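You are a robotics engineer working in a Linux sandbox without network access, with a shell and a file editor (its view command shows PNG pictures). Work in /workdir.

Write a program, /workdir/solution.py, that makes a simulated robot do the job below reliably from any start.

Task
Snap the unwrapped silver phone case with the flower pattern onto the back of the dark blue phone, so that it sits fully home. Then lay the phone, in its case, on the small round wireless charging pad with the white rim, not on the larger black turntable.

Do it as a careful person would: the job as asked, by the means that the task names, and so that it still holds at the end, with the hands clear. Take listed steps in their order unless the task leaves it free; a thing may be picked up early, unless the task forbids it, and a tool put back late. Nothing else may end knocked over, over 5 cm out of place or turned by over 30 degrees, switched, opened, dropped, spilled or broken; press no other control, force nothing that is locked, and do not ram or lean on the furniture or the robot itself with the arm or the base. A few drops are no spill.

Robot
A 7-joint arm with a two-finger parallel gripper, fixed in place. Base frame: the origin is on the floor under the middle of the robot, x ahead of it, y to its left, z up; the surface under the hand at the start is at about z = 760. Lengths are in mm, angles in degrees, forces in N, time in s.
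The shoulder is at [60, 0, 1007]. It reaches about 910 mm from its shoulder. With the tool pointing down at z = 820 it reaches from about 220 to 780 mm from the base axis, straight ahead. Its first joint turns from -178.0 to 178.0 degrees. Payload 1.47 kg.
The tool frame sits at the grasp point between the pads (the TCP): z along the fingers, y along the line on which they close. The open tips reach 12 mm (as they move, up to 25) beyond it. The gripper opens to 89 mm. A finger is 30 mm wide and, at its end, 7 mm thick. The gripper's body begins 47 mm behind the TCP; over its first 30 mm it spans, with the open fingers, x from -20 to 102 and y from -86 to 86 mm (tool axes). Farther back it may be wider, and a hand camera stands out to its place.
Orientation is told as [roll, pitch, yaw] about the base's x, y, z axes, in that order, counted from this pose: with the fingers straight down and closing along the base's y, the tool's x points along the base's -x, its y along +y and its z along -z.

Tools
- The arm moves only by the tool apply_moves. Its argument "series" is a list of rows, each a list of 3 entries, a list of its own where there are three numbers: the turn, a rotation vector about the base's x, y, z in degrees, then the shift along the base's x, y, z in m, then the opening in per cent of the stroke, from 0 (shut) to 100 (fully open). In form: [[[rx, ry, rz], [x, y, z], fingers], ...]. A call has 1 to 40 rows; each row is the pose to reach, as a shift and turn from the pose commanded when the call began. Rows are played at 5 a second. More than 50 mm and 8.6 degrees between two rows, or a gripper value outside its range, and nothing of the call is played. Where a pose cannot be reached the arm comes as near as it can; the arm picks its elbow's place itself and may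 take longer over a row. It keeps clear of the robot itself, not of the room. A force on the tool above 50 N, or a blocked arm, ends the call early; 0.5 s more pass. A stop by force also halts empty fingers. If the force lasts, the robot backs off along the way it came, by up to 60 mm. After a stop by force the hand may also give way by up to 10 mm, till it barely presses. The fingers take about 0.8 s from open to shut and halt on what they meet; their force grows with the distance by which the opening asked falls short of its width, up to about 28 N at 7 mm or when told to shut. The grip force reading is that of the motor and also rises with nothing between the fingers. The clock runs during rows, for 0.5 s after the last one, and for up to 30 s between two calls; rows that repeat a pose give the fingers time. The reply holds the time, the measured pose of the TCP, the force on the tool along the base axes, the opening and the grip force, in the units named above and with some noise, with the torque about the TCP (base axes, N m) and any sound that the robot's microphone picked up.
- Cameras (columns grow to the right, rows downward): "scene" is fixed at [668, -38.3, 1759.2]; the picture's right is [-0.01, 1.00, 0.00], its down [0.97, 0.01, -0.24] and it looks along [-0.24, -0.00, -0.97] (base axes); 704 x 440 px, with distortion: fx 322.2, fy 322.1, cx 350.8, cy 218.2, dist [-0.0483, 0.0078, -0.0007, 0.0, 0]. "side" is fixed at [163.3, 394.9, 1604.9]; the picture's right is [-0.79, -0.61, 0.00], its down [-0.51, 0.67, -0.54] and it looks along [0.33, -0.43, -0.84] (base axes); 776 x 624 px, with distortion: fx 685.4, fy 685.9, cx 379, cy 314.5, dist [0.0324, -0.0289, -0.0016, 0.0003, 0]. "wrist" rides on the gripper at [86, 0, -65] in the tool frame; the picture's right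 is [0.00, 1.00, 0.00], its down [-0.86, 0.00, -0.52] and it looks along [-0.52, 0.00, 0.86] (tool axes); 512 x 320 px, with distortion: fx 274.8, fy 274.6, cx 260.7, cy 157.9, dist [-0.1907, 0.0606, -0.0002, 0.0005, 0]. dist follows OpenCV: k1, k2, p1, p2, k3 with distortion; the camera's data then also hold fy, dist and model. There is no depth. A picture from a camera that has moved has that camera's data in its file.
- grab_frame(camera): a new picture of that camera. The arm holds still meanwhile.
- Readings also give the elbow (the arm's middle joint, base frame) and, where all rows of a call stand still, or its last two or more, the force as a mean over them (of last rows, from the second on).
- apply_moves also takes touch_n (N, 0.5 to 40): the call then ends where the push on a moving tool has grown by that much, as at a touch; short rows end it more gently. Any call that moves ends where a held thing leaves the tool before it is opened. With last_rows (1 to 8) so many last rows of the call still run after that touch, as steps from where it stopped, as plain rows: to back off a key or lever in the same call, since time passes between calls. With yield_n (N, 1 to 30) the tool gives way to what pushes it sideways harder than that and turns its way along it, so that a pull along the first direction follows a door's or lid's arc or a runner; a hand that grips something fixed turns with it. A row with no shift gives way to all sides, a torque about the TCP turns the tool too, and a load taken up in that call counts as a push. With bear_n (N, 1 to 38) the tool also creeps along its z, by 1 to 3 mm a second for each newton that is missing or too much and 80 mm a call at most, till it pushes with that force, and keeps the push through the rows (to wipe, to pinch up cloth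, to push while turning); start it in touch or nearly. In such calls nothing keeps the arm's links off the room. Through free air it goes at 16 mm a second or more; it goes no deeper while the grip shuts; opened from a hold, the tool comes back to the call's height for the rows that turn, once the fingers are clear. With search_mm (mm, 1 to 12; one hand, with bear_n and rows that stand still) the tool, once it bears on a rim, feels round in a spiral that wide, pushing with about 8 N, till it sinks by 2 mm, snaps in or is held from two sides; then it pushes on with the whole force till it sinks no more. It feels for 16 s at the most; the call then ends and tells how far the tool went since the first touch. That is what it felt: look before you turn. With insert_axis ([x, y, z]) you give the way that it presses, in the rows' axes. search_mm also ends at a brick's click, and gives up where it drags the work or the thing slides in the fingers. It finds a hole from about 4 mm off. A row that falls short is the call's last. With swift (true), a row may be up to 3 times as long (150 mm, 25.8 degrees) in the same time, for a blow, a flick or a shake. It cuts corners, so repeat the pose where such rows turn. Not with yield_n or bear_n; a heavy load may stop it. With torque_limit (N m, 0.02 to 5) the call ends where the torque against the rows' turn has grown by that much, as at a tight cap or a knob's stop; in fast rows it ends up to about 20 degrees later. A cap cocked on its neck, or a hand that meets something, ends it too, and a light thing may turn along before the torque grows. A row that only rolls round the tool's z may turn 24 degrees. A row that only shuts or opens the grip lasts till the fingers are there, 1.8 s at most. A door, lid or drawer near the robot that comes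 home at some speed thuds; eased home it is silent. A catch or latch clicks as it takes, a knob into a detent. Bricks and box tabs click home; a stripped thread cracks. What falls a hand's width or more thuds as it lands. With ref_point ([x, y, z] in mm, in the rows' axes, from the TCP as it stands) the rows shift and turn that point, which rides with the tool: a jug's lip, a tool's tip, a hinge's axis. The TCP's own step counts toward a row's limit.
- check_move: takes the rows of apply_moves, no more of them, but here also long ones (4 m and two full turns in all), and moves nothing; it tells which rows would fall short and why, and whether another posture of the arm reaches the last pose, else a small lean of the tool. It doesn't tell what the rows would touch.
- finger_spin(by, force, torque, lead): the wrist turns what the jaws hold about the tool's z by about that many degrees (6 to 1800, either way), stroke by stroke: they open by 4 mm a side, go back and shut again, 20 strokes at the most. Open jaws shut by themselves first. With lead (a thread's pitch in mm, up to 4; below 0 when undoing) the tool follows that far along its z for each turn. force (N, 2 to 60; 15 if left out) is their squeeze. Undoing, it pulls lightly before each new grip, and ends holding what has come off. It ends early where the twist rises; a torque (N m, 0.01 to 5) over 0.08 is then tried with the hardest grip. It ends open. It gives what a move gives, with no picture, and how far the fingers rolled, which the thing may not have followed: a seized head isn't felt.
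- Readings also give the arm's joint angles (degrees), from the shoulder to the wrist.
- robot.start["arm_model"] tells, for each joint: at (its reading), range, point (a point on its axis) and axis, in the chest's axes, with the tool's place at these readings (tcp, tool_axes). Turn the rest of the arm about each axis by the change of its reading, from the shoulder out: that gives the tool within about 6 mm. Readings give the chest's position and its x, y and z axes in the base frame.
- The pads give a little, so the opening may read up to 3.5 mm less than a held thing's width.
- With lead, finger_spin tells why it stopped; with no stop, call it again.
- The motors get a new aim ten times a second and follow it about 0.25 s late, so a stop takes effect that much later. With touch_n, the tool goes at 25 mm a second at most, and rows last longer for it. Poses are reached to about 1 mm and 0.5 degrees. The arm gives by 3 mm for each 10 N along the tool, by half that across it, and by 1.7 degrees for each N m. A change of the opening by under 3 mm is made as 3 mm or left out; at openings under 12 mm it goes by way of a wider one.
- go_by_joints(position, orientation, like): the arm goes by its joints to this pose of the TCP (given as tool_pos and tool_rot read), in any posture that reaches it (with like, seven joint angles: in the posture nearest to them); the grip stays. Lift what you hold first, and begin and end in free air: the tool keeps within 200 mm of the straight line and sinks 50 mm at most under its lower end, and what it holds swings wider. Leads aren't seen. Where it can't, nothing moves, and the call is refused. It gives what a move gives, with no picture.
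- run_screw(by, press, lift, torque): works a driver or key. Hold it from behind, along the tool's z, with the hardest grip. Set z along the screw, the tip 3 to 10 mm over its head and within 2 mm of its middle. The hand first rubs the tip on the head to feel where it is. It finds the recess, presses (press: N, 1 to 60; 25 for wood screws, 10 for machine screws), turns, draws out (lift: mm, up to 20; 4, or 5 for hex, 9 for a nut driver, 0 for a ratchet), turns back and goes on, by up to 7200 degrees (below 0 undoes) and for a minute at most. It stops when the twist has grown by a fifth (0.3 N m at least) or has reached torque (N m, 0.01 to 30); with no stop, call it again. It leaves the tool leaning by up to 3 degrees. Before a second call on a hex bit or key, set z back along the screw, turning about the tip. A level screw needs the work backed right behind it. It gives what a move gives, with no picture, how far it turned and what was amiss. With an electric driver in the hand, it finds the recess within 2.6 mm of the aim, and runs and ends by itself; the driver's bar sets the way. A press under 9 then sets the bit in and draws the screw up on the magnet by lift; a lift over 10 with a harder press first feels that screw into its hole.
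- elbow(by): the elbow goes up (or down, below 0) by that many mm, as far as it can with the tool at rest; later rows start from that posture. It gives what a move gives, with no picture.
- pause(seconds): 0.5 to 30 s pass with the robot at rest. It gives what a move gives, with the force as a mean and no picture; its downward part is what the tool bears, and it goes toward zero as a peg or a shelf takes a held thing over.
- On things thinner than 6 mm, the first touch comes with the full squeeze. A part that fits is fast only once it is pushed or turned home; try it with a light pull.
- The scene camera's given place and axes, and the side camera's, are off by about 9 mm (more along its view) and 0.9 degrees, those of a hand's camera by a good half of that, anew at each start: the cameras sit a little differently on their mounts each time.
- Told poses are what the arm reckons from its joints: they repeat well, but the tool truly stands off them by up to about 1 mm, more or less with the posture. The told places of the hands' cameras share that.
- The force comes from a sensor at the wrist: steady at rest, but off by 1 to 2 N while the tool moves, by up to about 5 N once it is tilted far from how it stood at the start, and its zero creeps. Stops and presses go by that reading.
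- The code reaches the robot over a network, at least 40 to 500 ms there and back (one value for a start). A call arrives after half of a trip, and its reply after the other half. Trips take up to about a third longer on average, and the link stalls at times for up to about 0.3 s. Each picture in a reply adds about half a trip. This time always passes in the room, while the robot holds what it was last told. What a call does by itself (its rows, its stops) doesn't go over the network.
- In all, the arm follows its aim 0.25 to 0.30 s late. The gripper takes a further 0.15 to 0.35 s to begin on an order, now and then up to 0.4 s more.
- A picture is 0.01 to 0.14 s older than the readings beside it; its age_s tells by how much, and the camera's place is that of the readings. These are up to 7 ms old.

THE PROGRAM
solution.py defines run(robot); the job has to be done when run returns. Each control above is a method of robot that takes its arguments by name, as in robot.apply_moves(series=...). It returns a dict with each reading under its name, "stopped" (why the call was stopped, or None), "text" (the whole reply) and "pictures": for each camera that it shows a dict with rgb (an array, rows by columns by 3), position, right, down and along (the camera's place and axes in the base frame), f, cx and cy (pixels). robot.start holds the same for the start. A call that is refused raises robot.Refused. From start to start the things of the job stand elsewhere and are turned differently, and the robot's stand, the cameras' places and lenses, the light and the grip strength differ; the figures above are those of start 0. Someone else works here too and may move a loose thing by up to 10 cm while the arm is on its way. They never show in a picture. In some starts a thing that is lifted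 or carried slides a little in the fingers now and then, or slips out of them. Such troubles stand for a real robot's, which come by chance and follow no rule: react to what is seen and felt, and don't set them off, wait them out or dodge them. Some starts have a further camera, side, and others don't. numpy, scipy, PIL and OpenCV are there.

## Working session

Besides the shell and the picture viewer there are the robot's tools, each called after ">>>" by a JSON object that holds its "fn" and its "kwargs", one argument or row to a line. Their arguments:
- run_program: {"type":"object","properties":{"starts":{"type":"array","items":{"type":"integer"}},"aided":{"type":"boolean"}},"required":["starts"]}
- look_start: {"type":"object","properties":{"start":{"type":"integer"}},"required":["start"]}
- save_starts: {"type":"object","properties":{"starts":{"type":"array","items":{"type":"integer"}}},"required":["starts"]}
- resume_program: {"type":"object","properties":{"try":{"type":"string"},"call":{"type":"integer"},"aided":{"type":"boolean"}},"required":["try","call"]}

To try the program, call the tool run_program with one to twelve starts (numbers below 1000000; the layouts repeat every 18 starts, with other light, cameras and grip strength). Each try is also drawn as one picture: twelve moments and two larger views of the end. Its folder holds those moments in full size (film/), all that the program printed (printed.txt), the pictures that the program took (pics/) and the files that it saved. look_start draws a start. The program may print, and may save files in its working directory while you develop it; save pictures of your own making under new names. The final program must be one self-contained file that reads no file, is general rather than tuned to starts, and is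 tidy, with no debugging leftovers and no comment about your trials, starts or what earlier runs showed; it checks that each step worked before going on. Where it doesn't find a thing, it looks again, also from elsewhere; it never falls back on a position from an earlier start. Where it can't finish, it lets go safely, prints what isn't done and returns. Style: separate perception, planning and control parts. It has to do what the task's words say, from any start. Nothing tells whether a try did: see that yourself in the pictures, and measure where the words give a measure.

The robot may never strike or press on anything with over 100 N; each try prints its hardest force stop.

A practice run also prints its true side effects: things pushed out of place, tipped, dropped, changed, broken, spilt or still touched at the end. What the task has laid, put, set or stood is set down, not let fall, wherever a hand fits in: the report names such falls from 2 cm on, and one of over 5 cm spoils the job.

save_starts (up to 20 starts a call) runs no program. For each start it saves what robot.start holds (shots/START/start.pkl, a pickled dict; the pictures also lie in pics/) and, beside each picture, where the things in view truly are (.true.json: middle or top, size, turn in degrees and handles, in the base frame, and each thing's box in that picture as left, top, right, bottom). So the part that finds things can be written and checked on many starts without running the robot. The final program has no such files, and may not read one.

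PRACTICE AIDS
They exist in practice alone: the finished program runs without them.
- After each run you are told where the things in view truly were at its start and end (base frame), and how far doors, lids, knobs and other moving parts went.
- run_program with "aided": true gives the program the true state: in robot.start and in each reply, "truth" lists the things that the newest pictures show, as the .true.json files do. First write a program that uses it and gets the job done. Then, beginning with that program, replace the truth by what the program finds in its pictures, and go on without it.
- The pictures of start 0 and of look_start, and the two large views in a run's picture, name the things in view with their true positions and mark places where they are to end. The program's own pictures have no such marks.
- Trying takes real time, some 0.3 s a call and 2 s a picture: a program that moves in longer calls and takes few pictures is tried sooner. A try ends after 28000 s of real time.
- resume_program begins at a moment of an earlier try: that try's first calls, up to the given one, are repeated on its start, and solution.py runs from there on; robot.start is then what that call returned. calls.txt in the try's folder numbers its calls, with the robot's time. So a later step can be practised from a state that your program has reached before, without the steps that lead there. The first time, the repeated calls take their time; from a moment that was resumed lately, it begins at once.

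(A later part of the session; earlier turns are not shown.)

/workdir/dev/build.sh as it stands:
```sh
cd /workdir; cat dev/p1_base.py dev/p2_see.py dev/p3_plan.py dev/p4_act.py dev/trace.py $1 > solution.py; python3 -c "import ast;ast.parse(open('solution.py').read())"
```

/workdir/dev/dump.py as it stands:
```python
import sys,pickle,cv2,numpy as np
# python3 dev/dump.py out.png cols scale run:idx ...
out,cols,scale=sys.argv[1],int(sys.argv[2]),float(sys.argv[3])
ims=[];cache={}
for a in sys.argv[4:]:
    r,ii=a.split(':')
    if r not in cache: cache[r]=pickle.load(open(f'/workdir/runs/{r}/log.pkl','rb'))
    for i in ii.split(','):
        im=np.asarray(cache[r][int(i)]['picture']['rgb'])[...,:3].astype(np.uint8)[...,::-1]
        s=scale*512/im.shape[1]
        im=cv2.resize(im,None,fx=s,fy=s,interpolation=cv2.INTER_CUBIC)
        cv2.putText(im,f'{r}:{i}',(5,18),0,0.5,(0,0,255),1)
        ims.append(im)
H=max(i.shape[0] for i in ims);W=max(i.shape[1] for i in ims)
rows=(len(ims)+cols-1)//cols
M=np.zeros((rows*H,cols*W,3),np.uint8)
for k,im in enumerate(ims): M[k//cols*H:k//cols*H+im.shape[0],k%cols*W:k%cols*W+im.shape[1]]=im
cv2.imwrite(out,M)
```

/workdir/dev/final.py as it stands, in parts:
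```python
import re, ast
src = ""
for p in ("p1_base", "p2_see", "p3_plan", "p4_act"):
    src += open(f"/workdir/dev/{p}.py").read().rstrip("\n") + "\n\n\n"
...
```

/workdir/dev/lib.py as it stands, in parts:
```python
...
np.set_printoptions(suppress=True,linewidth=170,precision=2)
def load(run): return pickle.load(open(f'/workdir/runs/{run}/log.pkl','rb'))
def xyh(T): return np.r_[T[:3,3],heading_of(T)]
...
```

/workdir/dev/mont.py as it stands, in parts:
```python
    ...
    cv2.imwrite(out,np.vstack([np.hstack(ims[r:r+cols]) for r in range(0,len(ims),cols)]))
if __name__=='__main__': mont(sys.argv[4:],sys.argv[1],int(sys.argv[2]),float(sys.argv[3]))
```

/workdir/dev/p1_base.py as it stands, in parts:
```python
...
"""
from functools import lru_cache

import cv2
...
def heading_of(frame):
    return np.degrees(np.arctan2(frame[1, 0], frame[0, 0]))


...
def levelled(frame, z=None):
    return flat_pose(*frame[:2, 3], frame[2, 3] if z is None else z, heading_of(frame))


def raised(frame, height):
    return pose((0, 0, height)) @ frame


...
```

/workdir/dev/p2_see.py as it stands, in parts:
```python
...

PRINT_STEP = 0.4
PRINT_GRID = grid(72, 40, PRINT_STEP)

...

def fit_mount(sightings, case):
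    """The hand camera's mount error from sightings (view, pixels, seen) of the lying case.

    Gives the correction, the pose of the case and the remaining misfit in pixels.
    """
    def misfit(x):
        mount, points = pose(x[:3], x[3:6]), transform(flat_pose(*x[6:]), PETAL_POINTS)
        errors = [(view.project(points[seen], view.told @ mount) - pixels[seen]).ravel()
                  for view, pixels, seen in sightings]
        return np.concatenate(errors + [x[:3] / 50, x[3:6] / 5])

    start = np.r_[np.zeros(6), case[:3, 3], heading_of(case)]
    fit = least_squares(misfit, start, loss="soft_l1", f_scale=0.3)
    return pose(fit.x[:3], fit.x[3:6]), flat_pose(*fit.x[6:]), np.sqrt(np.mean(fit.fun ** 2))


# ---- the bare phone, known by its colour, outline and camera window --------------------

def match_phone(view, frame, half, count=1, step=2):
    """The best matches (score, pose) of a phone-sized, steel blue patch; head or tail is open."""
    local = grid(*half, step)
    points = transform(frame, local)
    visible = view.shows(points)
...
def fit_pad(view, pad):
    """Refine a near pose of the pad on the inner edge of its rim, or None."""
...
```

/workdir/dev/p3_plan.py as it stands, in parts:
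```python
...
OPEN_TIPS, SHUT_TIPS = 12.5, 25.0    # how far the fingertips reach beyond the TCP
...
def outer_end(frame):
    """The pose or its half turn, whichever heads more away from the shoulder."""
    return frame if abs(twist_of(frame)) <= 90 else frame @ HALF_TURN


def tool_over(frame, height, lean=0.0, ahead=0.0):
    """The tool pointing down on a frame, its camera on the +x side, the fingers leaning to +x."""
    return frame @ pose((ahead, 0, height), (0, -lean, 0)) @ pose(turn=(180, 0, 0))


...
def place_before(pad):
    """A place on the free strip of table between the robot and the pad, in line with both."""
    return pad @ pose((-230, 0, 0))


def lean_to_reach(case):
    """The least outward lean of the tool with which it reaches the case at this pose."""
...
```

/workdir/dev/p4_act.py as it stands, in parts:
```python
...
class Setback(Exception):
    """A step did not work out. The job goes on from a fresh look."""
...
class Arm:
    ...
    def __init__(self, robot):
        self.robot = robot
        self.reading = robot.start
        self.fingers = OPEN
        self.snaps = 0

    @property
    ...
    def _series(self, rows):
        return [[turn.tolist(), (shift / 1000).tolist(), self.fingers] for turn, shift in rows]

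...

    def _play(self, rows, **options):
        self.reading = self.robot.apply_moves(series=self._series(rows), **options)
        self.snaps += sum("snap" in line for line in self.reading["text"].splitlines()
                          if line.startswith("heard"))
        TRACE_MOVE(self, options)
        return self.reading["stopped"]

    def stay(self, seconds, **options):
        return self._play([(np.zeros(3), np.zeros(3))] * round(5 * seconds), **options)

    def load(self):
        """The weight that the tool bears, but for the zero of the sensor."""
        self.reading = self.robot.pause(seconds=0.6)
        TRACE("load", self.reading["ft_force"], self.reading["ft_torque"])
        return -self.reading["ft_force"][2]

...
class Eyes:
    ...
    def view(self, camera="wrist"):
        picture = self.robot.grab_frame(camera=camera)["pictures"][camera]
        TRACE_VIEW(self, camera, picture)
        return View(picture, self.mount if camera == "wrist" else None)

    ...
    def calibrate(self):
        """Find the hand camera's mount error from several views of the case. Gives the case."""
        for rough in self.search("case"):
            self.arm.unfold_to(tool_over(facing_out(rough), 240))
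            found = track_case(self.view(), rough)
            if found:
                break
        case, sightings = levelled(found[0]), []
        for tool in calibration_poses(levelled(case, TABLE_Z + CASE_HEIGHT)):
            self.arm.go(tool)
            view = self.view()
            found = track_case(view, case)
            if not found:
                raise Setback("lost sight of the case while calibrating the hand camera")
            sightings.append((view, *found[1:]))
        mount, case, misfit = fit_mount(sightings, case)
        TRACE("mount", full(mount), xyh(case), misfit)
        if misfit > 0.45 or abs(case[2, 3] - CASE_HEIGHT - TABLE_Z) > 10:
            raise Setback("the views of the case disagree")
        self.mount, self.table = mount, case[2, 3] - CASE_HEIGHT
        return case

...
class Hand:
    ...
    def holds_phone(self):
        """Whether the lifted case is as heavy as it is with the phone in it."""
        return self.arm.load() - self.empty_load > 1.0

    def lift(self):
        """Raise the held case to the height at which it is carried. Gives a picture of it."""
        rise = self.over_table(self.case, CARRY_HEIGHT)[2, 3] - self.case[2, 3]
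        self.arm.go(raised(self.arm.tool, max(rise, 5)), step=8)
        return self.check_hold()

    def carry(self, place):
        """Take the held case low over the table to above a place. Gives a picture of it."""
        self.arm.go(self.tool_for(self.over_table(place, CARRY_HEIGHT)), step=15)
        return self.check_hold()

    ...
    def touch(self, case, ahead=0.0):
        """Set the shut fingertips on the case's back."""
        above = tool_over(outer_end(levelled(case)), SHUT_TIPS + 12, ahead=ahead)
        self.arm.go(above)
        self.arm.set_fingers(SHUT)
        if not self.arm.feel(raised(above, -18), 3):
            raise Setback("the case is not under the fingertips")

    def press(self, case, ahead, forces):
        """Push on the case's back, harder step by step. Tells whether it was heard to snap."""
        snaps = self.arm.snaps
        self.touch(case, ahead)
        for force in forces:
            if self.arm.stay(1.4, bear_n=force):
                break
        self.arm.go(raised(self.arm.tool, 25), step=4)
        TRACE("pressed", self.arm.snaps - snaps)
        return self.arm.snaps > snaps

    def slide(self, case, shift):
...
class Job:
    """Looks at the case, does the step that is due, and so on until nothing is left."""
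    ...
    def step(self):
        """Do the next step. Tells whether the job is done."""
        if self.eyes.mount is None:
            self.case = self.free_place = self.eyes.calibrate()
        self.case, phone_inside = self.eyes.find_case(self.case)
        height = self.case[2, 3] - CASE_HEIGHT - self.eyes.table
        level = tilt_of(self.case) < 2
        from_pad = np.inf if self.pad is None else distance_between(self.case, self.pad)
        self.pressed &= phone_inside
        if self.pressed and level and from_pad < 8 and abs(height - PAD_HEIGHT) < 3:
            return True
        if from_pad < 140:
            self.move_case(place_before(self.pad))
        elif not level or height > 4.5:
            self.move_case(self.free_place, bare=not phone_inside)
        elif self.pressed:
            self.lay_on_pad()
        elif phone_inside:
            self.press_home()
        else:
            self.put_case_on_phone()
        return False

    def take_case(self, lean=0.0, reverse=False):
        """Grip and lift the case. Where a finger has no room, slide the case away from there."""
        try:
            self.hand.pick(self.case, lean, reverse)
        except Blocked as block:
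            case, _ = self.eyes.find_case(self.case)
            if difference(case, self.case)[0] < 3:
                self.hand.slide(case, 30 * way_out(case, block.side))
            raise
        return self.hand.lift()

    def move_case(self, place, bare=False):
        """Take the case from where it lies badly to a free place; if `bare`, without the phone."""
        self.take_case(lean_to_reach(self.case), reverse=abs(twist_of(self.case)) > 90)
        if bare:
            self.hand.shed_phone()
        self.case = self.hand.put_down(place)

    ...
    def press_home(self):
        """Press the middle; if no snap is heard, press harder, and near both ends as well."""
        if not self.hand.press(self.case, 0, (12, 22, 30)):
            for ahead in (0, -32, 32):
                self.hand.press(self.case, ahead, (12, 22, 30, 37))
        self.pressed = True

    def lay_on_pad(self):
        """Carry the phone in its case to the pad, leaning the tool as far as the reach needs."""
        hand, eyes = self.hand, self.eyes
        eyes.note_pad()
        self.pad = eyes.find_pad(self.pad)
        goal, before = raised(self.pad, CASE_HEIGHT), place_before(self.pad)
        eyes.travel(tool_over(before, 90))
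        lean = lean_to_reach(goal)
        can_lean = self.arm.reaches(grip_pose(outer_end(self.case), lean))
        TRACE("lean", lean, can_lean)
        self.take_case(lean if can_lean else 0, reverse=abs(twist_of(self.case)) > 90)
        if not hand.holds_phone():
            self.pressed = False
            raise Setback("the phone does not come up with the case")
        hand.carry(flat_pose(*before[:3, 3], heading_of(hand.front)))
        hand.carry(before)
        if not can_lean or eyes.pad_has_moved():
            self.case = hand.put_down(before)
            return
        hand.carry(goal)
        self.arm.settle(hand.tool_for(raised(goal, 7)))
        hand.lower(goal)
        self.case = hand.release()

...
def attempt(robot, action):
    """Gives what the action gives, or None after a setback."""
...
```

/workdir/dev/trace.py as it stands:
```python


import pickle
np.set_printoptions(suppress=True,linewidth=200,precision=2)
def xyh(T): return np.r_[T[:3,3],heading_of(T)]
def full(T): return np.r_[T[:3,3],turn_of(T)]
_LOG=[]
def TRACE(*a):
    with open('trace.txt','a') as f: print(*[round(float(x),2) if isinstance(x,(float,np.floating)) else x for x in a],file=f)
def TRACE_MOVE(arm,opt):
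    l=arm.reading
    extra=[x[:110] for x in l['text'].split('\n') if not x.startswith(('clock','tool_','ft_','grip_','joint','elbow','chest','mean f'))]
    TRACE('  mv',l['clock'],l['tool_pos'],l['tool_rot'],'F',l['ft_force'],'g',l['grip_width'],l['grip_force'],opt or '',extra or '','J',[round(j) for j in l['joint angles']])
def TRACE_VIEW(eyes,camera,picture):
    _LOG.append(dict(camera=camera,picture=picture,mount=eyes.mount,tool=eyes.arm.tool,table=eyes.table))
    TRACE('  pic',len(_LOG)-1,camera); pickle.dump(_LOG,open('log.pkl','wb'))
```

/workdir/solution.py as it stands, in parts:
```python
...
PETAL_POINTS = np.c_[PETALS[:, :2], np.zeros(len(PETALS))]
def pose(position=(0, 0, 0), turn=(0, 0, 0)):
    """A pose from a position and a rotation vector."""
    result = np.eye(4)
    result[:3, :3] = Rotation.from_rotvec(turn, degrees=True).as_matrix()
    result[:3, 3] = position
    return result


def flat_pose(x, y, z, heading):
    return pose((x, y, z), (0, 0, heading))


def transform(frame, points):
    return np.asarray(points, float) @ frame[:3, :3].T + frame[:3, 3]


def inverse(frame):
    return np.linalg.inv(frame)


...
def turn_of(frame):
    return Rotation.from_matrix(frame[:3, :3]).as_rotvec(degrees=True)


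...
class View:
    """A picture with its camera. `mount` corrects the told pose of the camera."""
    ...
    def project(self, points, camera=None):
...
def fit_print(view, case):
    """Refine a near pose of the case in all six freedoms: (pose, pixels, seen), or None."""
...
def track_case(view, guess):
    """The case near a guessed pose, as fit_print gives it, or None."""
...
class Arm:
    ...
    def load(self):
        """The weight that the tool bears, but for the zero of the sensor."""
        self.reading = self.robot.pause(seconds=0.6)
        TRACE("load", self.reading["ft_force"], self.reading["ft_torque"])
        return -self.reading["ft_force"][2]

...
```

```bash
cd /workdir && for r in 204 207; do echo == $r; grep -v '^spot\|^hover\|^check\|^  pic\|^down\|^load' runs/024_start$r/trace.txt | grep -v '^  mv.*J [^a-z]*$' | cut -c1-100 | tail -n +3; done
```

```text
== 204
flash [-2.8 -1.   0. ] -0.13
phone 0.63 [285.53 309.07 771.92 148.97] 1.0 True
held [ 0.13  0.63 -0.68 -0.53  0.05 -0.19] 24 86.0
held [-0.06 -0.06  0.21  0.06  0.05 -0.13] 23 86.0
flash [-0.   1.2  0. ] 0.64
lowered 1.09
case [286.01 309.8  776.38  -0.67   0.23 -31.06]
flash [0.2 0.4 0. ] 1.55
pressed 1
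case [287.05 311.31 775.13  -0.59   0.26 -30.89]
flash [-0.2  0.2  0. ] 1.61
pad 0.4 [799.72  75.47 771.92   0.  ]
lean 10 True
held [ -1.59   0.31 -16.73  -0.52  -0.12   0.06] 24 85.6
lowered 16.37
case [285.08 311.79 775.1   -0.56   0.18 -30.77]
flash [-0.2  0.2  0. ] 1.53
pad 0.4 [799.63  74.75 771.92   0.  ]
lean 10 True
held [ 0.26  0.68  0.55 -0.61 -0.17 -0.04] 22 85.6
held [-0.24 -0.12 -0.03 -0.11  0.36  0.02] 20 85.6
held [ 0.21 -0.35 -0.41 -0.09 -0.1   0.11] 22 85.6
held [ 0.22 -0.19  0.27  0.01  0.15 -0.1 ] 22 85.6
lowered 1.69
case [799.74  74.32 784.73  -0.49   0.01   5.84]
flash [-0.   0.2  0. ] 1.45
== 207
flash [-3.  -0.8  0. ] -0.16
phone 0.65 [378.73 342.87 768.5  153.16] 1.0 True
held [ 0.1  -0.34 -0.26  0.11  0.11  0.06] 22 85.7
held [ 0.39  0.31  0.4   0.04  0.06 -0.02] 23 85.7
flash [-0. -0.  0.] 1.66
lowered 0.52
case [379.1  342.77 771.84  -0.07   0.22 153.2 ]
flash [0.4 0.2 0. ] 1.6
pressed 1
case [380.25 343.88 771.09  -0.1    0.25 153.09]
flash [-0.   0.2  0. ] 1.74
pad 0.4 [799.86 130.04 768.5    0.  ]
lean 12 True
held [  0.42   0.49 -15.72  -0.17  -0.62  -1.02] 22 85.7
lowered 16.53
case [379.67 344.46 772.1   -0.09   0.26 152.11]
flash [0.2 0.2 0. ] 1.6
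pad 0.4 [799.9  130.34 768.5    0.  ]
lean 12 True
held [-0.31  0.25 -0.31 -0.15  0.15 -0.09] 20 85.7
lowered 1.12
case [380.07 343.9  772.    -0.1    0.26 152.02]
flash [ 0.6 -0.   0. ] 1.62
pressed 1
case [381.37 345.   770.74  -0.09   0.27 151.97]
flash [-0.   0.2  0. ] 1.76
pad 0.4 [800.1  130.36 768.5    0.  ]
lean 12 True
held [ 0.71 -0.21 -0.32 -0.07  0.1   0.04] 20 85.7
case [398.96 321.6  771.06  -0.06   0.23 151.62]
flash [-0.   0.2  0. ] 1.76
pad 0.4 [799.63 130.05 768.5    0.  ]
lean 12 True
held [-0.32  0.59 -0.47  0.07  0.1  -0.06] 21 85.7
held [ 0.49 -0.29  0.08 -0.09 -0.43  0.13] 20 85.7
held [-0.12  0.34 -0.05  0.29  0.25 -0.02] 19 85.7
held [-0.89  0.21  0.04 -0.28 -0.09 -0.02] 21 85.7
lowered -0.37
case [ 798.96  130.42  779.59   -0.04    0.03 -169.99]
flash [0.4 0.2 0. ] 1.34
```

```bash
cd /workdir && grep -h '^mount' runs/024_*/trace.txt runs/019_*/trace.txt; echo; grep -v '^spot\|^check\|^  pic\|^flash' runs/024_start207/trace.txt | sed 's/  J \[.*//' | cut -c1-125 | awk '/^lean/{n++} n==1||n==2' | grep -v '^pad\|^case' | sed -n '4,14p;27,40p'
```

```text
mount [-0.17 -4.46  4.41 -0.24 -0.01 -0.84] [420.05  50.49 771.13   0.41] 0.17
mount [-5.87  1.06  2.27 -0.31  0.16  0.48] [370.28  50.01 771.1   -0.18] 0.2
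mount [ 4.26 -1.42  0.61  0.14  0.14 -0.12] [370.04   0.01 770.69   0.55] 0.27
mount [ 1.26 -6.51 -3.54 -0.12  0.01  0.  ] [420.49  49.81 771.44  -0.12] 0.22
mount [-1.43 -1.09 -7.57 -0.1   0.17  0.66] [370.03  49.29 774.42  -0.96] 0.44
mount [-3.86 -0.46 -4.11 -0.06 -0.04 -0.64] [369.89  49.14 771.17   1.12] 0.42
mount [ 3.72 -1.17  5.28 -0.4  -0.42  0.02] [369.97  99.82 771.3   -0.08] 0.29
mount [-3.62 -0.03  1.38 -0.25  0.03 -0.37] [369.91  99.8  771.     0.19] 0.21
mount [ 1.85 -0.33  5.84 -0.83  0.76  0.71] [369.69  49.73 771.72  -0.27] 0.19
mount [-0.74 -0.47 -1.01  0.24  0.56 -0.02] [370.67  -0.12 770.95  -0.06] 0.14
mount [-3.58  5.46 10.54 -0.38  0.4   0.35] [369.92  50.12 770.77  -0.06] 0.21
mount [ 2.12 -2.12  6.97  0.02  0.65  0.26] [370.36  49.79 771.12   0.21] 0.21
mount [-2.57 -9.66 -0.72 -0.65  0.02 -0.03] [370.51  50.15 770.35   0.09] 0.3
mount [ 2.01 -2.44  5.57  0.14  0.22  0.31] [420.77  49.89 772.01  -0.15] 0.21
mount [-2.32  3.36 -4.72  0.61 -0.01 -0.47] [370.    99.45 771.24   0.32] 0.33
mount [ 0.92  2.1  -9.53  0.25 -0.2   0.04] [369.81 100.03 771.85   1.15] 0.19
mount [-0.09 -4.27  2.14 -0.16  0.31  0.29] [370.16  50.07 770.99  -0.07] 0.16
mount [ 2.06  1.1   7.23 -0.71  0.18 -0.08] [369.98  49.62 772.43   0.16] 0.21

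  mv 95.2 [382.1, 343.2, 797.3] [0.1, 11.9, 152.8] F [0.1, -0.1, 0.0] g 88.8 0.0 
  mv 96.0 [382.2, 342.1, 797.5] [0.1, 11.9, 153.3] F [0.1, 0.3, 0.3] g 88.8 0.0 
  mv 96.8 [382.9, 343.2, 797.4] [0.2, 12.4, 153.3] F [0.1, -0.4, 0.1] g 88.8 0.1 
load [0.4, -0.4, 0.2] [0.05, 0.05, 0.0]
hover [380.04 343.78 770.74   0.48  -0.27 153.  ] 0.42 0.22
  mv 100.2 [382.1, 342.9, 777.3] [-0.1, 12.0, 152.7] F [0.0, 0.2, 0.1] g 88.8 0.0 {'touch_n': 5}
down [-0.1  -0.15 -0.34  0.04  0.    0.29]
  mv 102.0 [382.1, 342.9, 777.8] [-0.2, 12.0, 152.7] F [-0.1, 0.4, -0.1] g 85.7 23.9 
  mv 103.2 [381.8, 343.4, 795.0] [-0.2, 12.0, 152.7] F [0.2, -0.4, 0.4] g 85.7 0.0  ['heard: pop'] J [91, 20, -40, 131, 2, 31
held [  0.42   0.49 -15.72  -0.17  -0.62  -1.02] 22 85.7
  mv 105.4 [381.9, 343.3, 794.1] [-0.1, 12.0, 152.7] F [-0.1, -0.2, 0.1] g 76.1 0.0 {'touch_n': 4} ['stopped in row 1: the he
  mv 130.0 [381.7, 343.5, 798.2] [0.5, 12.1, 152.3] F [-0.2, 0.0, -0.2] g 88.8 0.1 
load [-0.1, -0.3, 0.0] [0.04, -0.01, 0.01]
hover [378.98 344.28 771.92   0.37  -0.19 152.02] 0.73 0.22
  mv 132.1 [381.6, 343.7, 798.5] [-0.3, 12.2, 152.1] F [0.2, -0.3, -0.1] g 88.8 0.0 
  mv 132.9 [381.0, 342.7, 798.5] [-0.1, 11.9, 151.8] F [0.2, 0.1, -0.1] g 88.8 0.0 
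load [0.2, 0.0, 0.0] [0.0, 0.03, 0.0]
hover [379.09 344.44 771.83   0.48  -0.25 152.05] 0.22 0.03
  mv 136.3 [381.2, 343.6, 777.6] [0.0, 12.0, 152.0] F [-0.1, 0.0, 0.0] g 88.8 0.1 {'touch_n': 5}
down [-0.24 -0.25  0.43 -0.01  0.    0.05]
  mv 138.1 [381.2, 343.9, 778.0] [0.0, 12.0, 151.9] F [0.0, 0.2, 0.6] g 85.7 24.0 
  mv 139.1 [381.1, 343.9, 794.1] [0.0, 12.0, 152.0] F [-0.2, 0.1, -0.3] g 85.7 23.9 
held [-0.31  0.25 -0.31 -0.15  0.15 -0.09] 20 85.7
load [0.1, -0.2, -0.6] [0.01, 0.0, 0.01]
  mv 142.5 [381.7, 343.4, 778.2] [0.0, 12.1, 151.9] F [0.5, 0.1, 0.6] g 85.7 24.5 {'touch_n': 4} ['stopped in row 7: the forc
```

```bash
cd /workdir && grep -o "heard[^']*" runs/*/trace.txt | sed 's/\/trace.txt//' | awk -F: '{k=$2":"$3; c[k]++; r[k]=r[k]" "$1} END{for(k in c) print c[k], k, (c[k]<6? r[k]:"")}'; grep -B12 -A2 'heard: snap\|heard: .*snap' runs/024_start207/trace.txt | sed 's/  J \[.*//; s/ J \[.*//' | grep mv | cut -c1-150 | tail -22 | head -8;  grep -n -B3 -A3 'held \[ -1.59' runs/024_start204/trace.txt | cut -c1-170
```

```text
1 heard: thud  runs/016_start5
1 heard: pop  runs/024_start207
39 heard: snap 
  mv 53.7 [379.6, 342.8, 775.7] [-0.2, 0.0, -26.9] F [0.1, 0.1, 0.2] g 88.8 0.1 
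  mv 54.9 [379.7, 342.7, 795.4] [-0.1, 0.0, -26.9] F [0.0, -0.1, 0.1] g 88.8 0.1 
  mv 55.9 [378.9, 342.5, 824.9] [-0.1, 0.0, -26.9] F [0.0, 0.1, -0.1] g 88.8 0.0 
  mv 56.7 [379.2, 343.7, 831.9] [0.3, 0.3, -26.4] F [0.7, 0.1, -0.1] g 88.8 0.2 
  mv 62.1 [379.0, 342.1, 808.9] [-0.1, -0.1, 152.9] F [0.5, -0.3, -0.1] g 88.8 0.1 
  mv 64.7 [379.1, 342.7, 809.4] [-0.1, -0.1, 153.0] F [0.5, -0.2, 0.0] g 0.0 21.4 
  mv 66.5 [379.7, 342.7, 796.7] [-0.1, -0.1, 153.0] F [0.2, 0.6, 0.1] g 0.0 22.2 {'touch_n': 3} ['stopped in row 7: the force on the tool changed by a
  mv 68.5 [380.5, 343.8, 796.1] [-0.4, -0.1, 152.9] F [-2.3, -2.5, 11.9] g 0.0 22.2 {'bear_n': 12}
88-  mv 107.2 [289.2, 309.7, 781.1] [0.1, 9.8, 148.8] F [-0.7, 0.1, 1.5] g 85.6 25.5   J [29, 6, 27, 146, -26, 30, 109]
89-  mv 108.5 [288.8, 309.4, 797.7] [0.0, 9.8, 148.9] F [-0.1, 0.1, -2.0] g 85.6 0.5   J [29, 3, 28, 146, -21, 33, 106]
90-  pic 20 wrist
91:held [ -1.59   0.31 -16.73  -0.52  -0.12   0.06] 24 85.6
92-  mv 111.4 [289.2, 309.8, 797.0] [0.1, 9.8, 148.8] F [-0.1, -0.2, 0.0] g 75.6 0.1 {'touch_n': 4} ['stopped in row 1: the held thing left the tool; the commanded pose i
93-lowered 16.37
94-  mv 113.8 [289.2, 309.8, 797.0] [0.1, 9.8, 148.8] F [0.0, -0.1, 0.0] g 88.8 0.1   J [29, 3, 28, 146, -21, 33, 106]
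```

```bash
cd /workdir && cat > dev/cal.py <<'EOF'
import sys,pickle; sys.path.insert(0,'/workdir')
import numpy as np, cv2, glob
import solution
from solution import *
np.set_printoptions(suppress=True,precision=2,linewidth=160)
def sight(run):
    L=pickle.load(open(f'runs/{run}/log.pkl','rb'))
    line=[l for l in open(f'runs/{run}/trace.txt') if l.startswith('mount')][0]
    v=[float(x) for x in line.replace('[',' ').replace(']',' ').split()[1:]]
    idx=[i for i,e in enumerate(L) if e['camera']=='wrist' and e['mount'] is None][-6:]
    mount=pose(v[:3],v[3:6]); case=flat_pose(*v[6:10]); S=[]
    for i in idx:
        view=View(L[i]['picture'],mount); f=track_case(view,case); S.append((view,*f[1:]))
    return S,mount,case,[L[i] for i in idx]
if __name__=='__main__':
  for run in sys.argv[1:]:
    S,mount,case,L=sight(run); print(run, 'f',S[0][0].focal,S[0][0].centre,S[0][0].dist)
    for (view,px,seen),e in zip(S,L):
        r=px[seen]-view.project(transform(case,PETAL_POINTS[seen]))
        own=fit_print(view,case)[0]; d=inverse(case)@own
        print('  n',seen.sum(),'mean',r.mean(0),'sd',r.std(0),'own',d[:3,3],turn_of(d),'age',e['picture'].get('age_s'))
EOF
python3 dev/cal.py 024_start204 024_start205 024_start209; python3 dev/dump.py dev/c.png 3 0.8 024_start204:2,3,4 024_start205:2,3,4
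```

```text
024_start204 f [274.8 274.6] [260.7 157.9] [-0.19  0.06 -0.    0.    0.  ]
  n 26 mean [-0.14 -0.01] sd [0.12 0.04] own [0.   0.13 0.03] [-0.37 -0.15  0.17] age 0.042
  n 26 mean [-0.37  0.24] sd [0.14 0.19] own [0.2  0.24 0.01] [0.14 0.62 0.13] age 0.024
  n 26 mean [ 0.94 -0.46] sd [0.28 0.22] own [-0.28 -0.5  -0.57] [-0.64  0.23 -0.25] age 0.018
  n 25 mean [-0.04  0.06] sd [0.16 0.1 ] own [0.13 0.09 0.26] [-0.58 -0.24  0.17] age 0.043
  n 26 mean [-0.27  0.37] sd [0.13 0.19] own [-0.29 -0.26 -0.42] [ 0.23 -0.38 -0.02] age 0.029
  n 26 mean [ 0.48 -0.49] sd [0.15 0.23] own [0.21 0.37 0.06] [ 0.36 -0.75  0.22] age 0.043
024_start205 f [274.8 274.6] [260.7 157.9] [-0.19  0.06 -0.    0.    0.  ]
  n 26 mean [0.21 0.07] sd [0.11 0.12] own [-0.29 -0.22 -0.48] [ 0.35  0.2  -0.09] age 0.121
  n 26 mean [0.01 0.01] sd [0.19 0.23] own [-0.04  0.01  0.  ] [ 0.6  -0.36 -0.15] age 0.124
  n 26 mean [-0.68  0.26] sd [0.28 0.21] own [0.35 0.29 0.64] [-0.16  0.4   0.05] age 0.128
  n 25 mean [0.63 0.15] sd [0.16 0.13] own [-0.02 -0.35  0.04] [ 0.16  0.09 -0.05] age 0.124
  n 26 mean [ 0.21 -0.17] sd [0.12 0.11] own [ 0.14 -0.   -0.32] [-0.17 -0.07  0.01] age 0.097
  n 26 mean [-0.85 -0.12] sd [0.18 0.18] own [-0.46 -0.16 -0.43] [-0.    0.47 -0.09] age 0.101
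024_start209 f [274.8 274.6] [260.7 157.9] [-0.19  0.06 -0.    0.    0.  ]
  n 26 mean [-0.06 -0.09] sd [0.05 0.05] own [ 0.01  0.04 -0.14] [-0.01  0.05  0.  ] age 0.035
  n 25 mean [0.1  0.06] sd [0.09 0.08] own [-0.06  0.06 -0.05] [ 0.23  0.01 -0.02] age 0.031
  n 26 mean [0.07 0.02] sd [0.13 0.13] own [-0.01 -0.01  0.05] [-0.17  0.27  0.06] age 0.037
  n 26 mean [-0.11 -0.19] sd [0.07 0.06] own [ 0.08  0.06 -0.06] [-0.02  0.03 -0.02] age 0.023
  n 26 mean [-0.07  0.01] sd [0.06 0.08] own [-0.03  0.03  0.  ] [-0.18  0.05 -0.01] age 0.033
  n 26 mean [0.02 0.29] sd [0.08 0.1 ] own [-0.02 -0.19  0.02] [-0.07 -0.07 -0.03] age 0.019
```

View /workdir/dev/c.png

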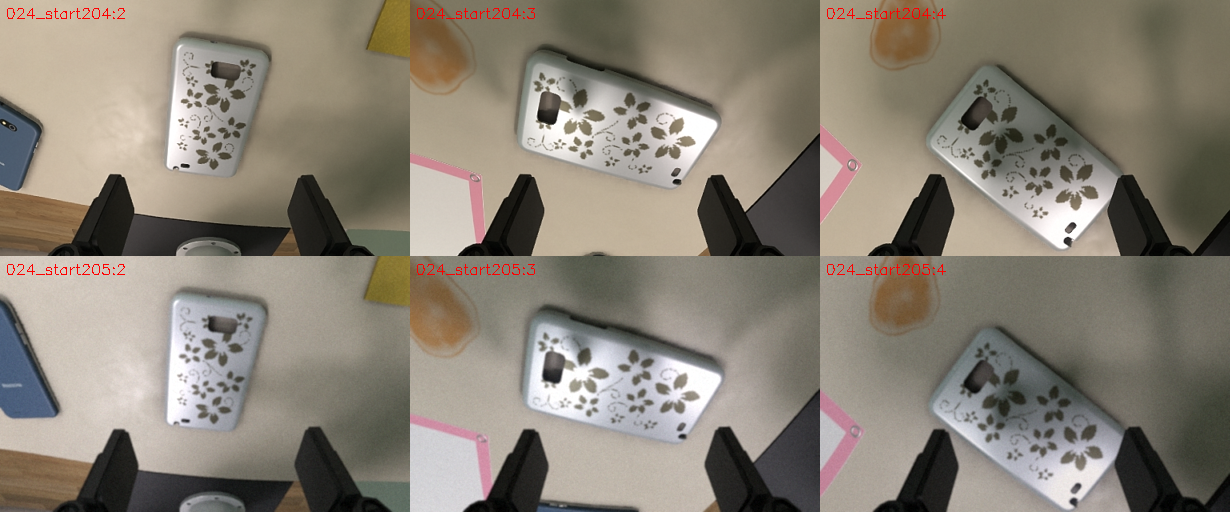

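```bash
cd /workdir && cat > dev/cal2.py <<'EOF'
import sys,pickle,os,time; sys.path.insert(0,'/workdir'); sys.path.insert(0,'/workdir/dev')
from cal import *
solution.TRACE=lambda *a:None
runs=[os.path.basename(r) for r in sorted(glob.glob('runs/024_*')+glob.glob('runs/019_*')+glob.glob('runs/013_*')+glob.glob('runs/012_*'))]
if not os.path.exists('dev/cal_cache.pkl'):
    D={}
    for r in runs:
        try: S,m,c,_=sight(r)
        except Exception as e: print(r,e); continue
        L=pickle.load(open(f'runs/{r}/log.pkl','rb')); T=open(f'runs/{r}/trace.txt').read().split('\n')
        k=[i for i,l in enumerate(T) if l.startswith('pad ')][0]; pi=int([l for l in T[:k] if l.startswith('  pic')][-1].split()[1])
        pad=[float(x) for x in T[k].replace('[',' ').replace(']',' ').split()[2:5]]
        D[r]=(S,m,c,L[pi]['picture'],pad)
    pickle.dump(D,open('dev/cal_cache.pkl','wb'))
D=pickle.load(open('dev/cal_cache.pkl','rb'))
def gls(S,case,st,sr,sp,sz):
    n=len(S)
    def misfit(x):
        mount,points=pose(x[:3],x[3:6]),transform(flat_pose(*x[6:10]),PETAL_POINTS)
        offs=x[10:].reshape(n,6)
        e=[(v.project(points[s],v.told@mount@pose(o[:3]*st,o[3:]*sr))-p[s]).ravel()/sp for (v,p,s),o in zip(S,offs)]
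        return np.concatenate(e+[x[:3]/6,x[3:6]/0.6,x[10:],[(x[8]-771.5)/sz]])
    x0=np.r_[np.zeros(6),case[:3,3],heading_of(case),np.zeros(6*n)]
    f=least_squares(misfit,x0)
    return pose(f.x[:3],f.x[3:6]),flat_pose(*f.x[6:10]),np.abs(f.x[10:].reshape(n,6)[:,:3]*st).max()
def report(name,fn):
    E=[];t=time.time()
    for r,(S,m,c,pic,pad) in D.items():
        m2,c2,mis=fn(S,m,c)
        true=np.r_[np.round((c[0,3]-20)/50)*50+20,np.round(c[1,3]/50)*50,771.5]
        p=fit_pad(View(pic,m2),flat_pose(pad[0],pad[1],c2[2,3]-2.5,0))
        E.append(np.r_[c2[:3,3]-true,heading_of(c2),p[:2,3]-true[:2]-(430,30),mis])
    E=np.array(E); print(name,'mean',E.mean(0),'sd',E.std(0),'max',np.abs(E).max(0),'t %.2f'%((time.time()-t)/len(E)))
report('old',lambda S,m,c:fit_mount(S,c))
for a in ((0.4,0.05,0.15,99),(0.4,0.1,0.15,99),(0.4,0.05,0.3,99),(0.2,0.05,0.3,99),(0.4,0.05,0.15,2),(0.4,0.05,0.3,1.5)):
    report(str(a),lambda S,m,c:gls(S,c,*a))
print(len(D))
EOF
python3 dev/cal2.py
```

```text
old mean [ 0.23 -0.17 -0.3   0.05  0.07 -0.18  0.21] sd [0.38 0.3  0.89 0.41 0.63 1.09 0.07] max [1.02 0.86 2.92 1.15 1.72 4.52 0.44] t 0.04
(0.4, 0.05, 0.15, 99) mean [ 0.23 -0.19 -0.29 -0.03  0.2  -0.16  0.33] sd [0.35 0.31 0.72 0.2  0.58 1.05 0.14] max [0.96 1.07 2.39 0.55 1.7  3.66 0.72] t 0.08
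(0.4, 0.1, 0.15, 99) mean [ 0.23 -0.24 -0.28 -0.11  0.21 -0.2   0.33] sd [0.32 0.31 0.66 0.18 0.57 1.06 0.11] max [0.95 1.13 2.26 0.52 1.68 3.71 0.69] t 0.08
(0.4, 0.05, 0.3, 99) mean [ 0.23 -0.17 -0.3   0.05  0.19 -0.13  0.29] sd [0.36 0.31 0.74 0.22 0.58 1.05 0.13] max [0.97 1.04 2.42 0.8  1.67 3.58 0.63] t 0.09
(0.2, 0.05, 0.3, 99) mean [ 0.23 -0.17 -0.31  0.05  0.19 -0.12  0.2 ] sd [0.36 0.31 0.75 0.24 0.58 1.05 0.09] max [0.97 1.02 2.41 0.87 1.68 3.66 0.42] t 0.09
(0.4, 0.05, 0.15, 2) mean [ 0.23 -0.19 -0.26 -0.03  0.19 -0.16  0.33] sd [0.35 0.31 0.64 0.2  0.57 1.05 0.14] max [0.97 1.07 2.13 0.55 1.62 3.65 0.72] t 0.09
(0.4, 0.05, 0.3, 1.5) mean [ 0.23 -0.17 -0.24  0.05  0.17 -0.13  0.28] sd [0.36 0.31 0.61 0.22 0.56 1.05 0.13] max [0.98 1.04 1.98 0.8  1.54 3.57 0.63] t 0.08
30
```

```bash
cd /workdir && python3 - <<'EOF'
p='dev/p2_see.py'; s=open(p).read()
a=s.index('def fit_mount('); b=s.index('# ---- the bare phone')
s=s[:a]+'''def fit_mount(sightings, case):
    """The hand camera's mount error from sightings (view, pixels, seen) of the lying case.

    Each view may stand a little off its told pose. Gives the correction, the pose of the case
    and the largest such offset that the views need in order to agree.
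    """
    def misfit(x):
        mount, points = pose(x[:3], x[3:6]), transform(flat_pose(*x[6:10]), PETAL_POINTS)
        terms = [x[:3] / MOUNT_SPREAD[0], x[3:6] / MOUNT_SPREAD[1]]
        for (view, pixels, seen), (shift, turn) in zip(sightings, x[10:].reshape(-1, 2, 3)):
            shown = view.project(points[seen], view.told @ mount @ pose(shift, turn))
            terms += [(shown - pixels[seen]).ravel() / PIXEL_SPREAD,
                      shift / ARM_SPREAD[0], turn / ARM_SPREAD[1]]
        return np.concatenate(terms)

    start = np.r_[np.zeros(6), case[:3, 3], heading_of(case), np.zeros(6 * len(sightings))]
    x = least_squares(misfit, start).x
    offsets = np.linalg.norm(x[10:].reshape(-1, 2, 3)[:, 0], axis=1)
    return pose(x[:3], x[3:6]), flat_pose(*x[6:10]), offsets.max()


'''+s[b:]
s=s.replace('''PRINT_STEP = 0.4
''','''MOUNT_SPREAD = (6.0, 0.6)        # likely shift and turn of the hand camera on its mount
ARM_SPREAD = (0.4, 0.1)          # likely shift and turn of the tool off its told pose
PIXEL_SPREAD = 0.15
PRINT_STEP = 0.4
''')
open(p,'w').write(s)

p='dev/p1_base.py'; s=open(p).read()
s=s.replace("from functools import lru_cache\n","import re\nfrom functools import lru_cache\n")
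open(p,'w').write(s)

p='dev/p4_act.py'; s=open(p).read()
def rep(a,b):
    global s
    assert s.count(a)==1,(a,s.count(a))
    s=s.replace(a,b)
rep("        self.snaps = 0\n","        self.sound = None            # the last \"snap\" or \"pop\" that was heard\n")
rep('''    def _play(self, rows, **options):
        self.reading = self.robot.apply_moves(series=self._series(rows), **options)
        self.snaps += sum("snap" in line for line in self.reading["text"].splitlines()
                          if line.startswith("heard"))
''','''    def listen(self, reply):
        """Note the sounds that a reply tells of, and hand the reply on."""
        for line in reply["text"].splitlines():
            if line.startswith("heard"):
                self.sound = [self.sound, *re.findall("snap|pop", line)][-1]
        return reply

    def _play(self, rows, **options):
        self.reading = self.listen(self.robot.apply_moves(series=self._series(rows), **options))
''')
rep("self.reading = self.robot.pause(seconds=0.6)","self.reading = self.listen(self.robot.pause(seconds=0.6))")
rep('''picture = self.robot.grab_frame(camera=camera)["pictures"][camera]''','''picture = self.arm.listen(self.robot.grab_frame(camera=camera))["pictures"][camera]''')
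rep('''        mount, case, misfit = fit_mount(sightings, case)
        TRACE("mount", full(mount), xyh(case), misfit)
        if misfit > 0.45 or''','''        mount, case, offset = fit_mount(sightings, case)
        TRACE("mount", full(mount), xyh(case), offset)
        if offset > 2 or''')
rep('''        above = tool_over(outer_end(levelled(case)), SHUT_TIPS + 12, ahead=ahead)
''','''        above = tool_over(outer_end(levelled(case)), SHUT_TIPS + 14, lean_to_reach(case), ahead)
''')
rep("raised(above, -18), 3)","raised(above, -20), 3)")
rep('''        snaps = self.arm.snaps
        self.touch(case, ahead)
        for force in forces:
            if self.arm.stay(1.4, bear_n=force):
''','''        self.arm.sound = None
        self.touch(case, ahead)
        for force in forces:
            if self.arm.stay(1.4, bear_n=force, insert_axis=[0, 0, -1]):
''')
rep('''        TRACE("pressed", self.arm.snaps - snaps)
        return self.arm.snaps > snaps
''','''        TRACE("pressed", self.arm.sound)
        return self.arm.sound == "snap"
''')
rep("        self.pressed &= phone_inside\n",'        self.pressed &= phone_inside and self.arm.sound != "pop"\n')
rep('''        if from_pad < 140:
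            self.move_case(place_before(self.pad))
''','''        if from_pad < 140 and phone_inside and not self.pressed:
            self.press_home()
        elif from_pad < 140:
            self.move_case(place_before(self.pad))
''')
rep('''            raise
        return self.hand.lift()
''','''            raise
        view = self.hand.lift()
        if self.pressed and not self.hand.holds_phone():
            self.pressed = False
            raise Setback("the phone does not come up with the case")
        return view
''')
rep('''        if not hand.holds_phone():
            self.pressed = False
            raise Setback("the phone does not come up with the case")
        hand.carry(flat''','''        hand.carry(flat''')
open(p,'w').write(s)
EOF
cat > dev/x_pad.py <<'EOF'

def rounds(robot, job, n):
    for _ in range(n):
        done = attempt(robot, job.step)
        if done: return True
        attempt(robot, job.let_go)
def run(robot):
    job = Job(robot)
    print(rounds(robot, job, 12))
    TRACE('## on pad: pop')
    job.arm.sound = "pop"
    print(rounds(robot, job, 6))
    attempt(robot, job.withdraw)
EOF
sh dev/build.sh dev/x_pad.py
```

```text
(no output)
```

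>>> {"fn": "run_program", "kwargs": {
  "starts": [200]
}}

```text
start 200: the program ran to its end; ended at 428 s after 226 calls; force stops 0; side effects: none; picture: runs/025_start200/film.png
truly, at the start (base frame, mm): phone middle [620.0, 64.0, 765.0], turned 29.0 degrees; charging pad top [850.0, 80.0, 769.0], turned -90.0 degrees; silver flower phone case middle [420.0, 50.0, 766.0], turned -90.0 degrees; microfibre cloth middle [594.0, -152.0, 761.0], its own corners [[518.0, -86.0, 761.0], [529.0, -224.0, 761.0], [666.0, -217.0, 761.0], [655.0, -80.0, 761.0]], 100% lying open; spray pump middle [575.0, -335.0, 891.0], slid to -0.0 (shut 0.0, open 6.0); turntable power key middle [732.0, -95.0, 776.0], slid to -0.0 (shut 0.0, open 2.0); screen cleaner spray middle [575.0, -335.0, 819.0], turned -90.0 degrees; printer 7 key middle [716.0, -258.0, 813.0], slid to -0.0 (shut 0.0, open 2.0); printer 4 key middle [741.0, -258.0, 813.0], slid to -0.0 (shut 0.0, open 2.0); printer 8 key middle [716.0, -286.0, 813.0], slid to -0.0 (shut 0.0, open 2.0); turntable platter middle [810.0, -95.0, 796.0], turned to -0.0 degrees (shut 0.0, open 360.0); printer 5 key middle [741.0, -286.0, 813.0], slid to -0.0 (shut 0.0, open 2.0); printer 1 key middle [766.0, -258.0, 813.0], slid to -0.0 (shut 0.0, open 2.0); printer 9 key middle [716.0, -314.0, 813.0], slid to -0.0 (shut 0.0, open 2.0); display turntable middle [810.0, -95.0, 775.0], turned -90.0 degrees; printer 2 key middle [766.0, -286.0, 813.0], slid to -0.0 (shut 0.0, open 2.0)
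truly, at the end (base frame, mm): phone middle [926.0, 89.0, 774.0], turned 112.0 degrees; charging pad top [883.0, 87.0, 769.0], turned -84.0 degrees; wireless charging pad plug middle [1004.0, 80.0, 880.0], turned -90.0 degrees; silver flower phone case middle [926.0, 89.0, 775.0], turned 112.0 degrees; wireless charging pad middle [883.0, 87.0, 764.0], turned -84.0 degrees; wireless charging pad cord middle [987.0, 89.0, 787.0]; turntable platter middle [810.0, -95.0, 796.0], turned to -0.0 degrees (shut 0.0, open 360.0); display turntable plug middle [1004.0, -95.0, 880.0], turned -90.0 degrees; display turntable cord middle [961.0, -92.0, 785.0]; display turntable middle [810.0, -95.0, 775.0], turned -90.0 degrees; turntable power key middle [732.0, -95.0, 776.0], slid to -0.0 (shut 0.0, open 2.0); clear argyle phone case middle [925.0, 359.0, 766.0], turned -88.0 degrees; empty case bag middle [919.0, 357.0, 760.0]; red flower phone case middle [766.0, 408.0, 767.0], turned -84.0 degrees; red flower case bag middle [763.0, 407.0, 767.0]; printer 1 key middle [766.0, -258.0, 813.0], slid to -0.0 (shut 0.0, open 2.0)
truly, parts that move: spray pump slides from 0 (shut) to 6 (open) mm: -0 at the start, -0 to -0 on the way, -0 at the end; turntable power key slides from 0 (shut) to 2 (open) mm: -0 at the start, -0 to -0 on the way, -0 at the end; printer 7 key slides from 0 (shut) to 2 (open) mm: -0 at the start, -0 to -0 on the way, -0 at the end; printer 4 key slides from 0 (shut) to 2 (open) mm: -0 at the start, -0 to -0 on the way, -0 at the end; printer 8 key slides from 0 (shut) to 2 (open) mm: -0 at the start, -0 to -0 on the way, -0 at the end; turntable platter turns from 0 (shut) to 360 (open) degrees: -0 at the start, -0 to -0 on the way, -0 at the end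; printer 5 key slides from 0 (shut) to 2 (open) mm: -0 at the start, -0 to -0 on the way, -0 at the end; printer 1 key slides from 0 (shut) to 2 (open) mm: -0 at the start, -0 to -0 on the way, -0 at the end
True
Setback: the case is not under the fingertips.
Setback: the case is not under the fingertips.
Setback: the case is not under the fingertips.
Setback: the case is not under the fingertips.
Setback: the case is not under the fingertips.
Setback: the case is not under the fingertips.
None
```

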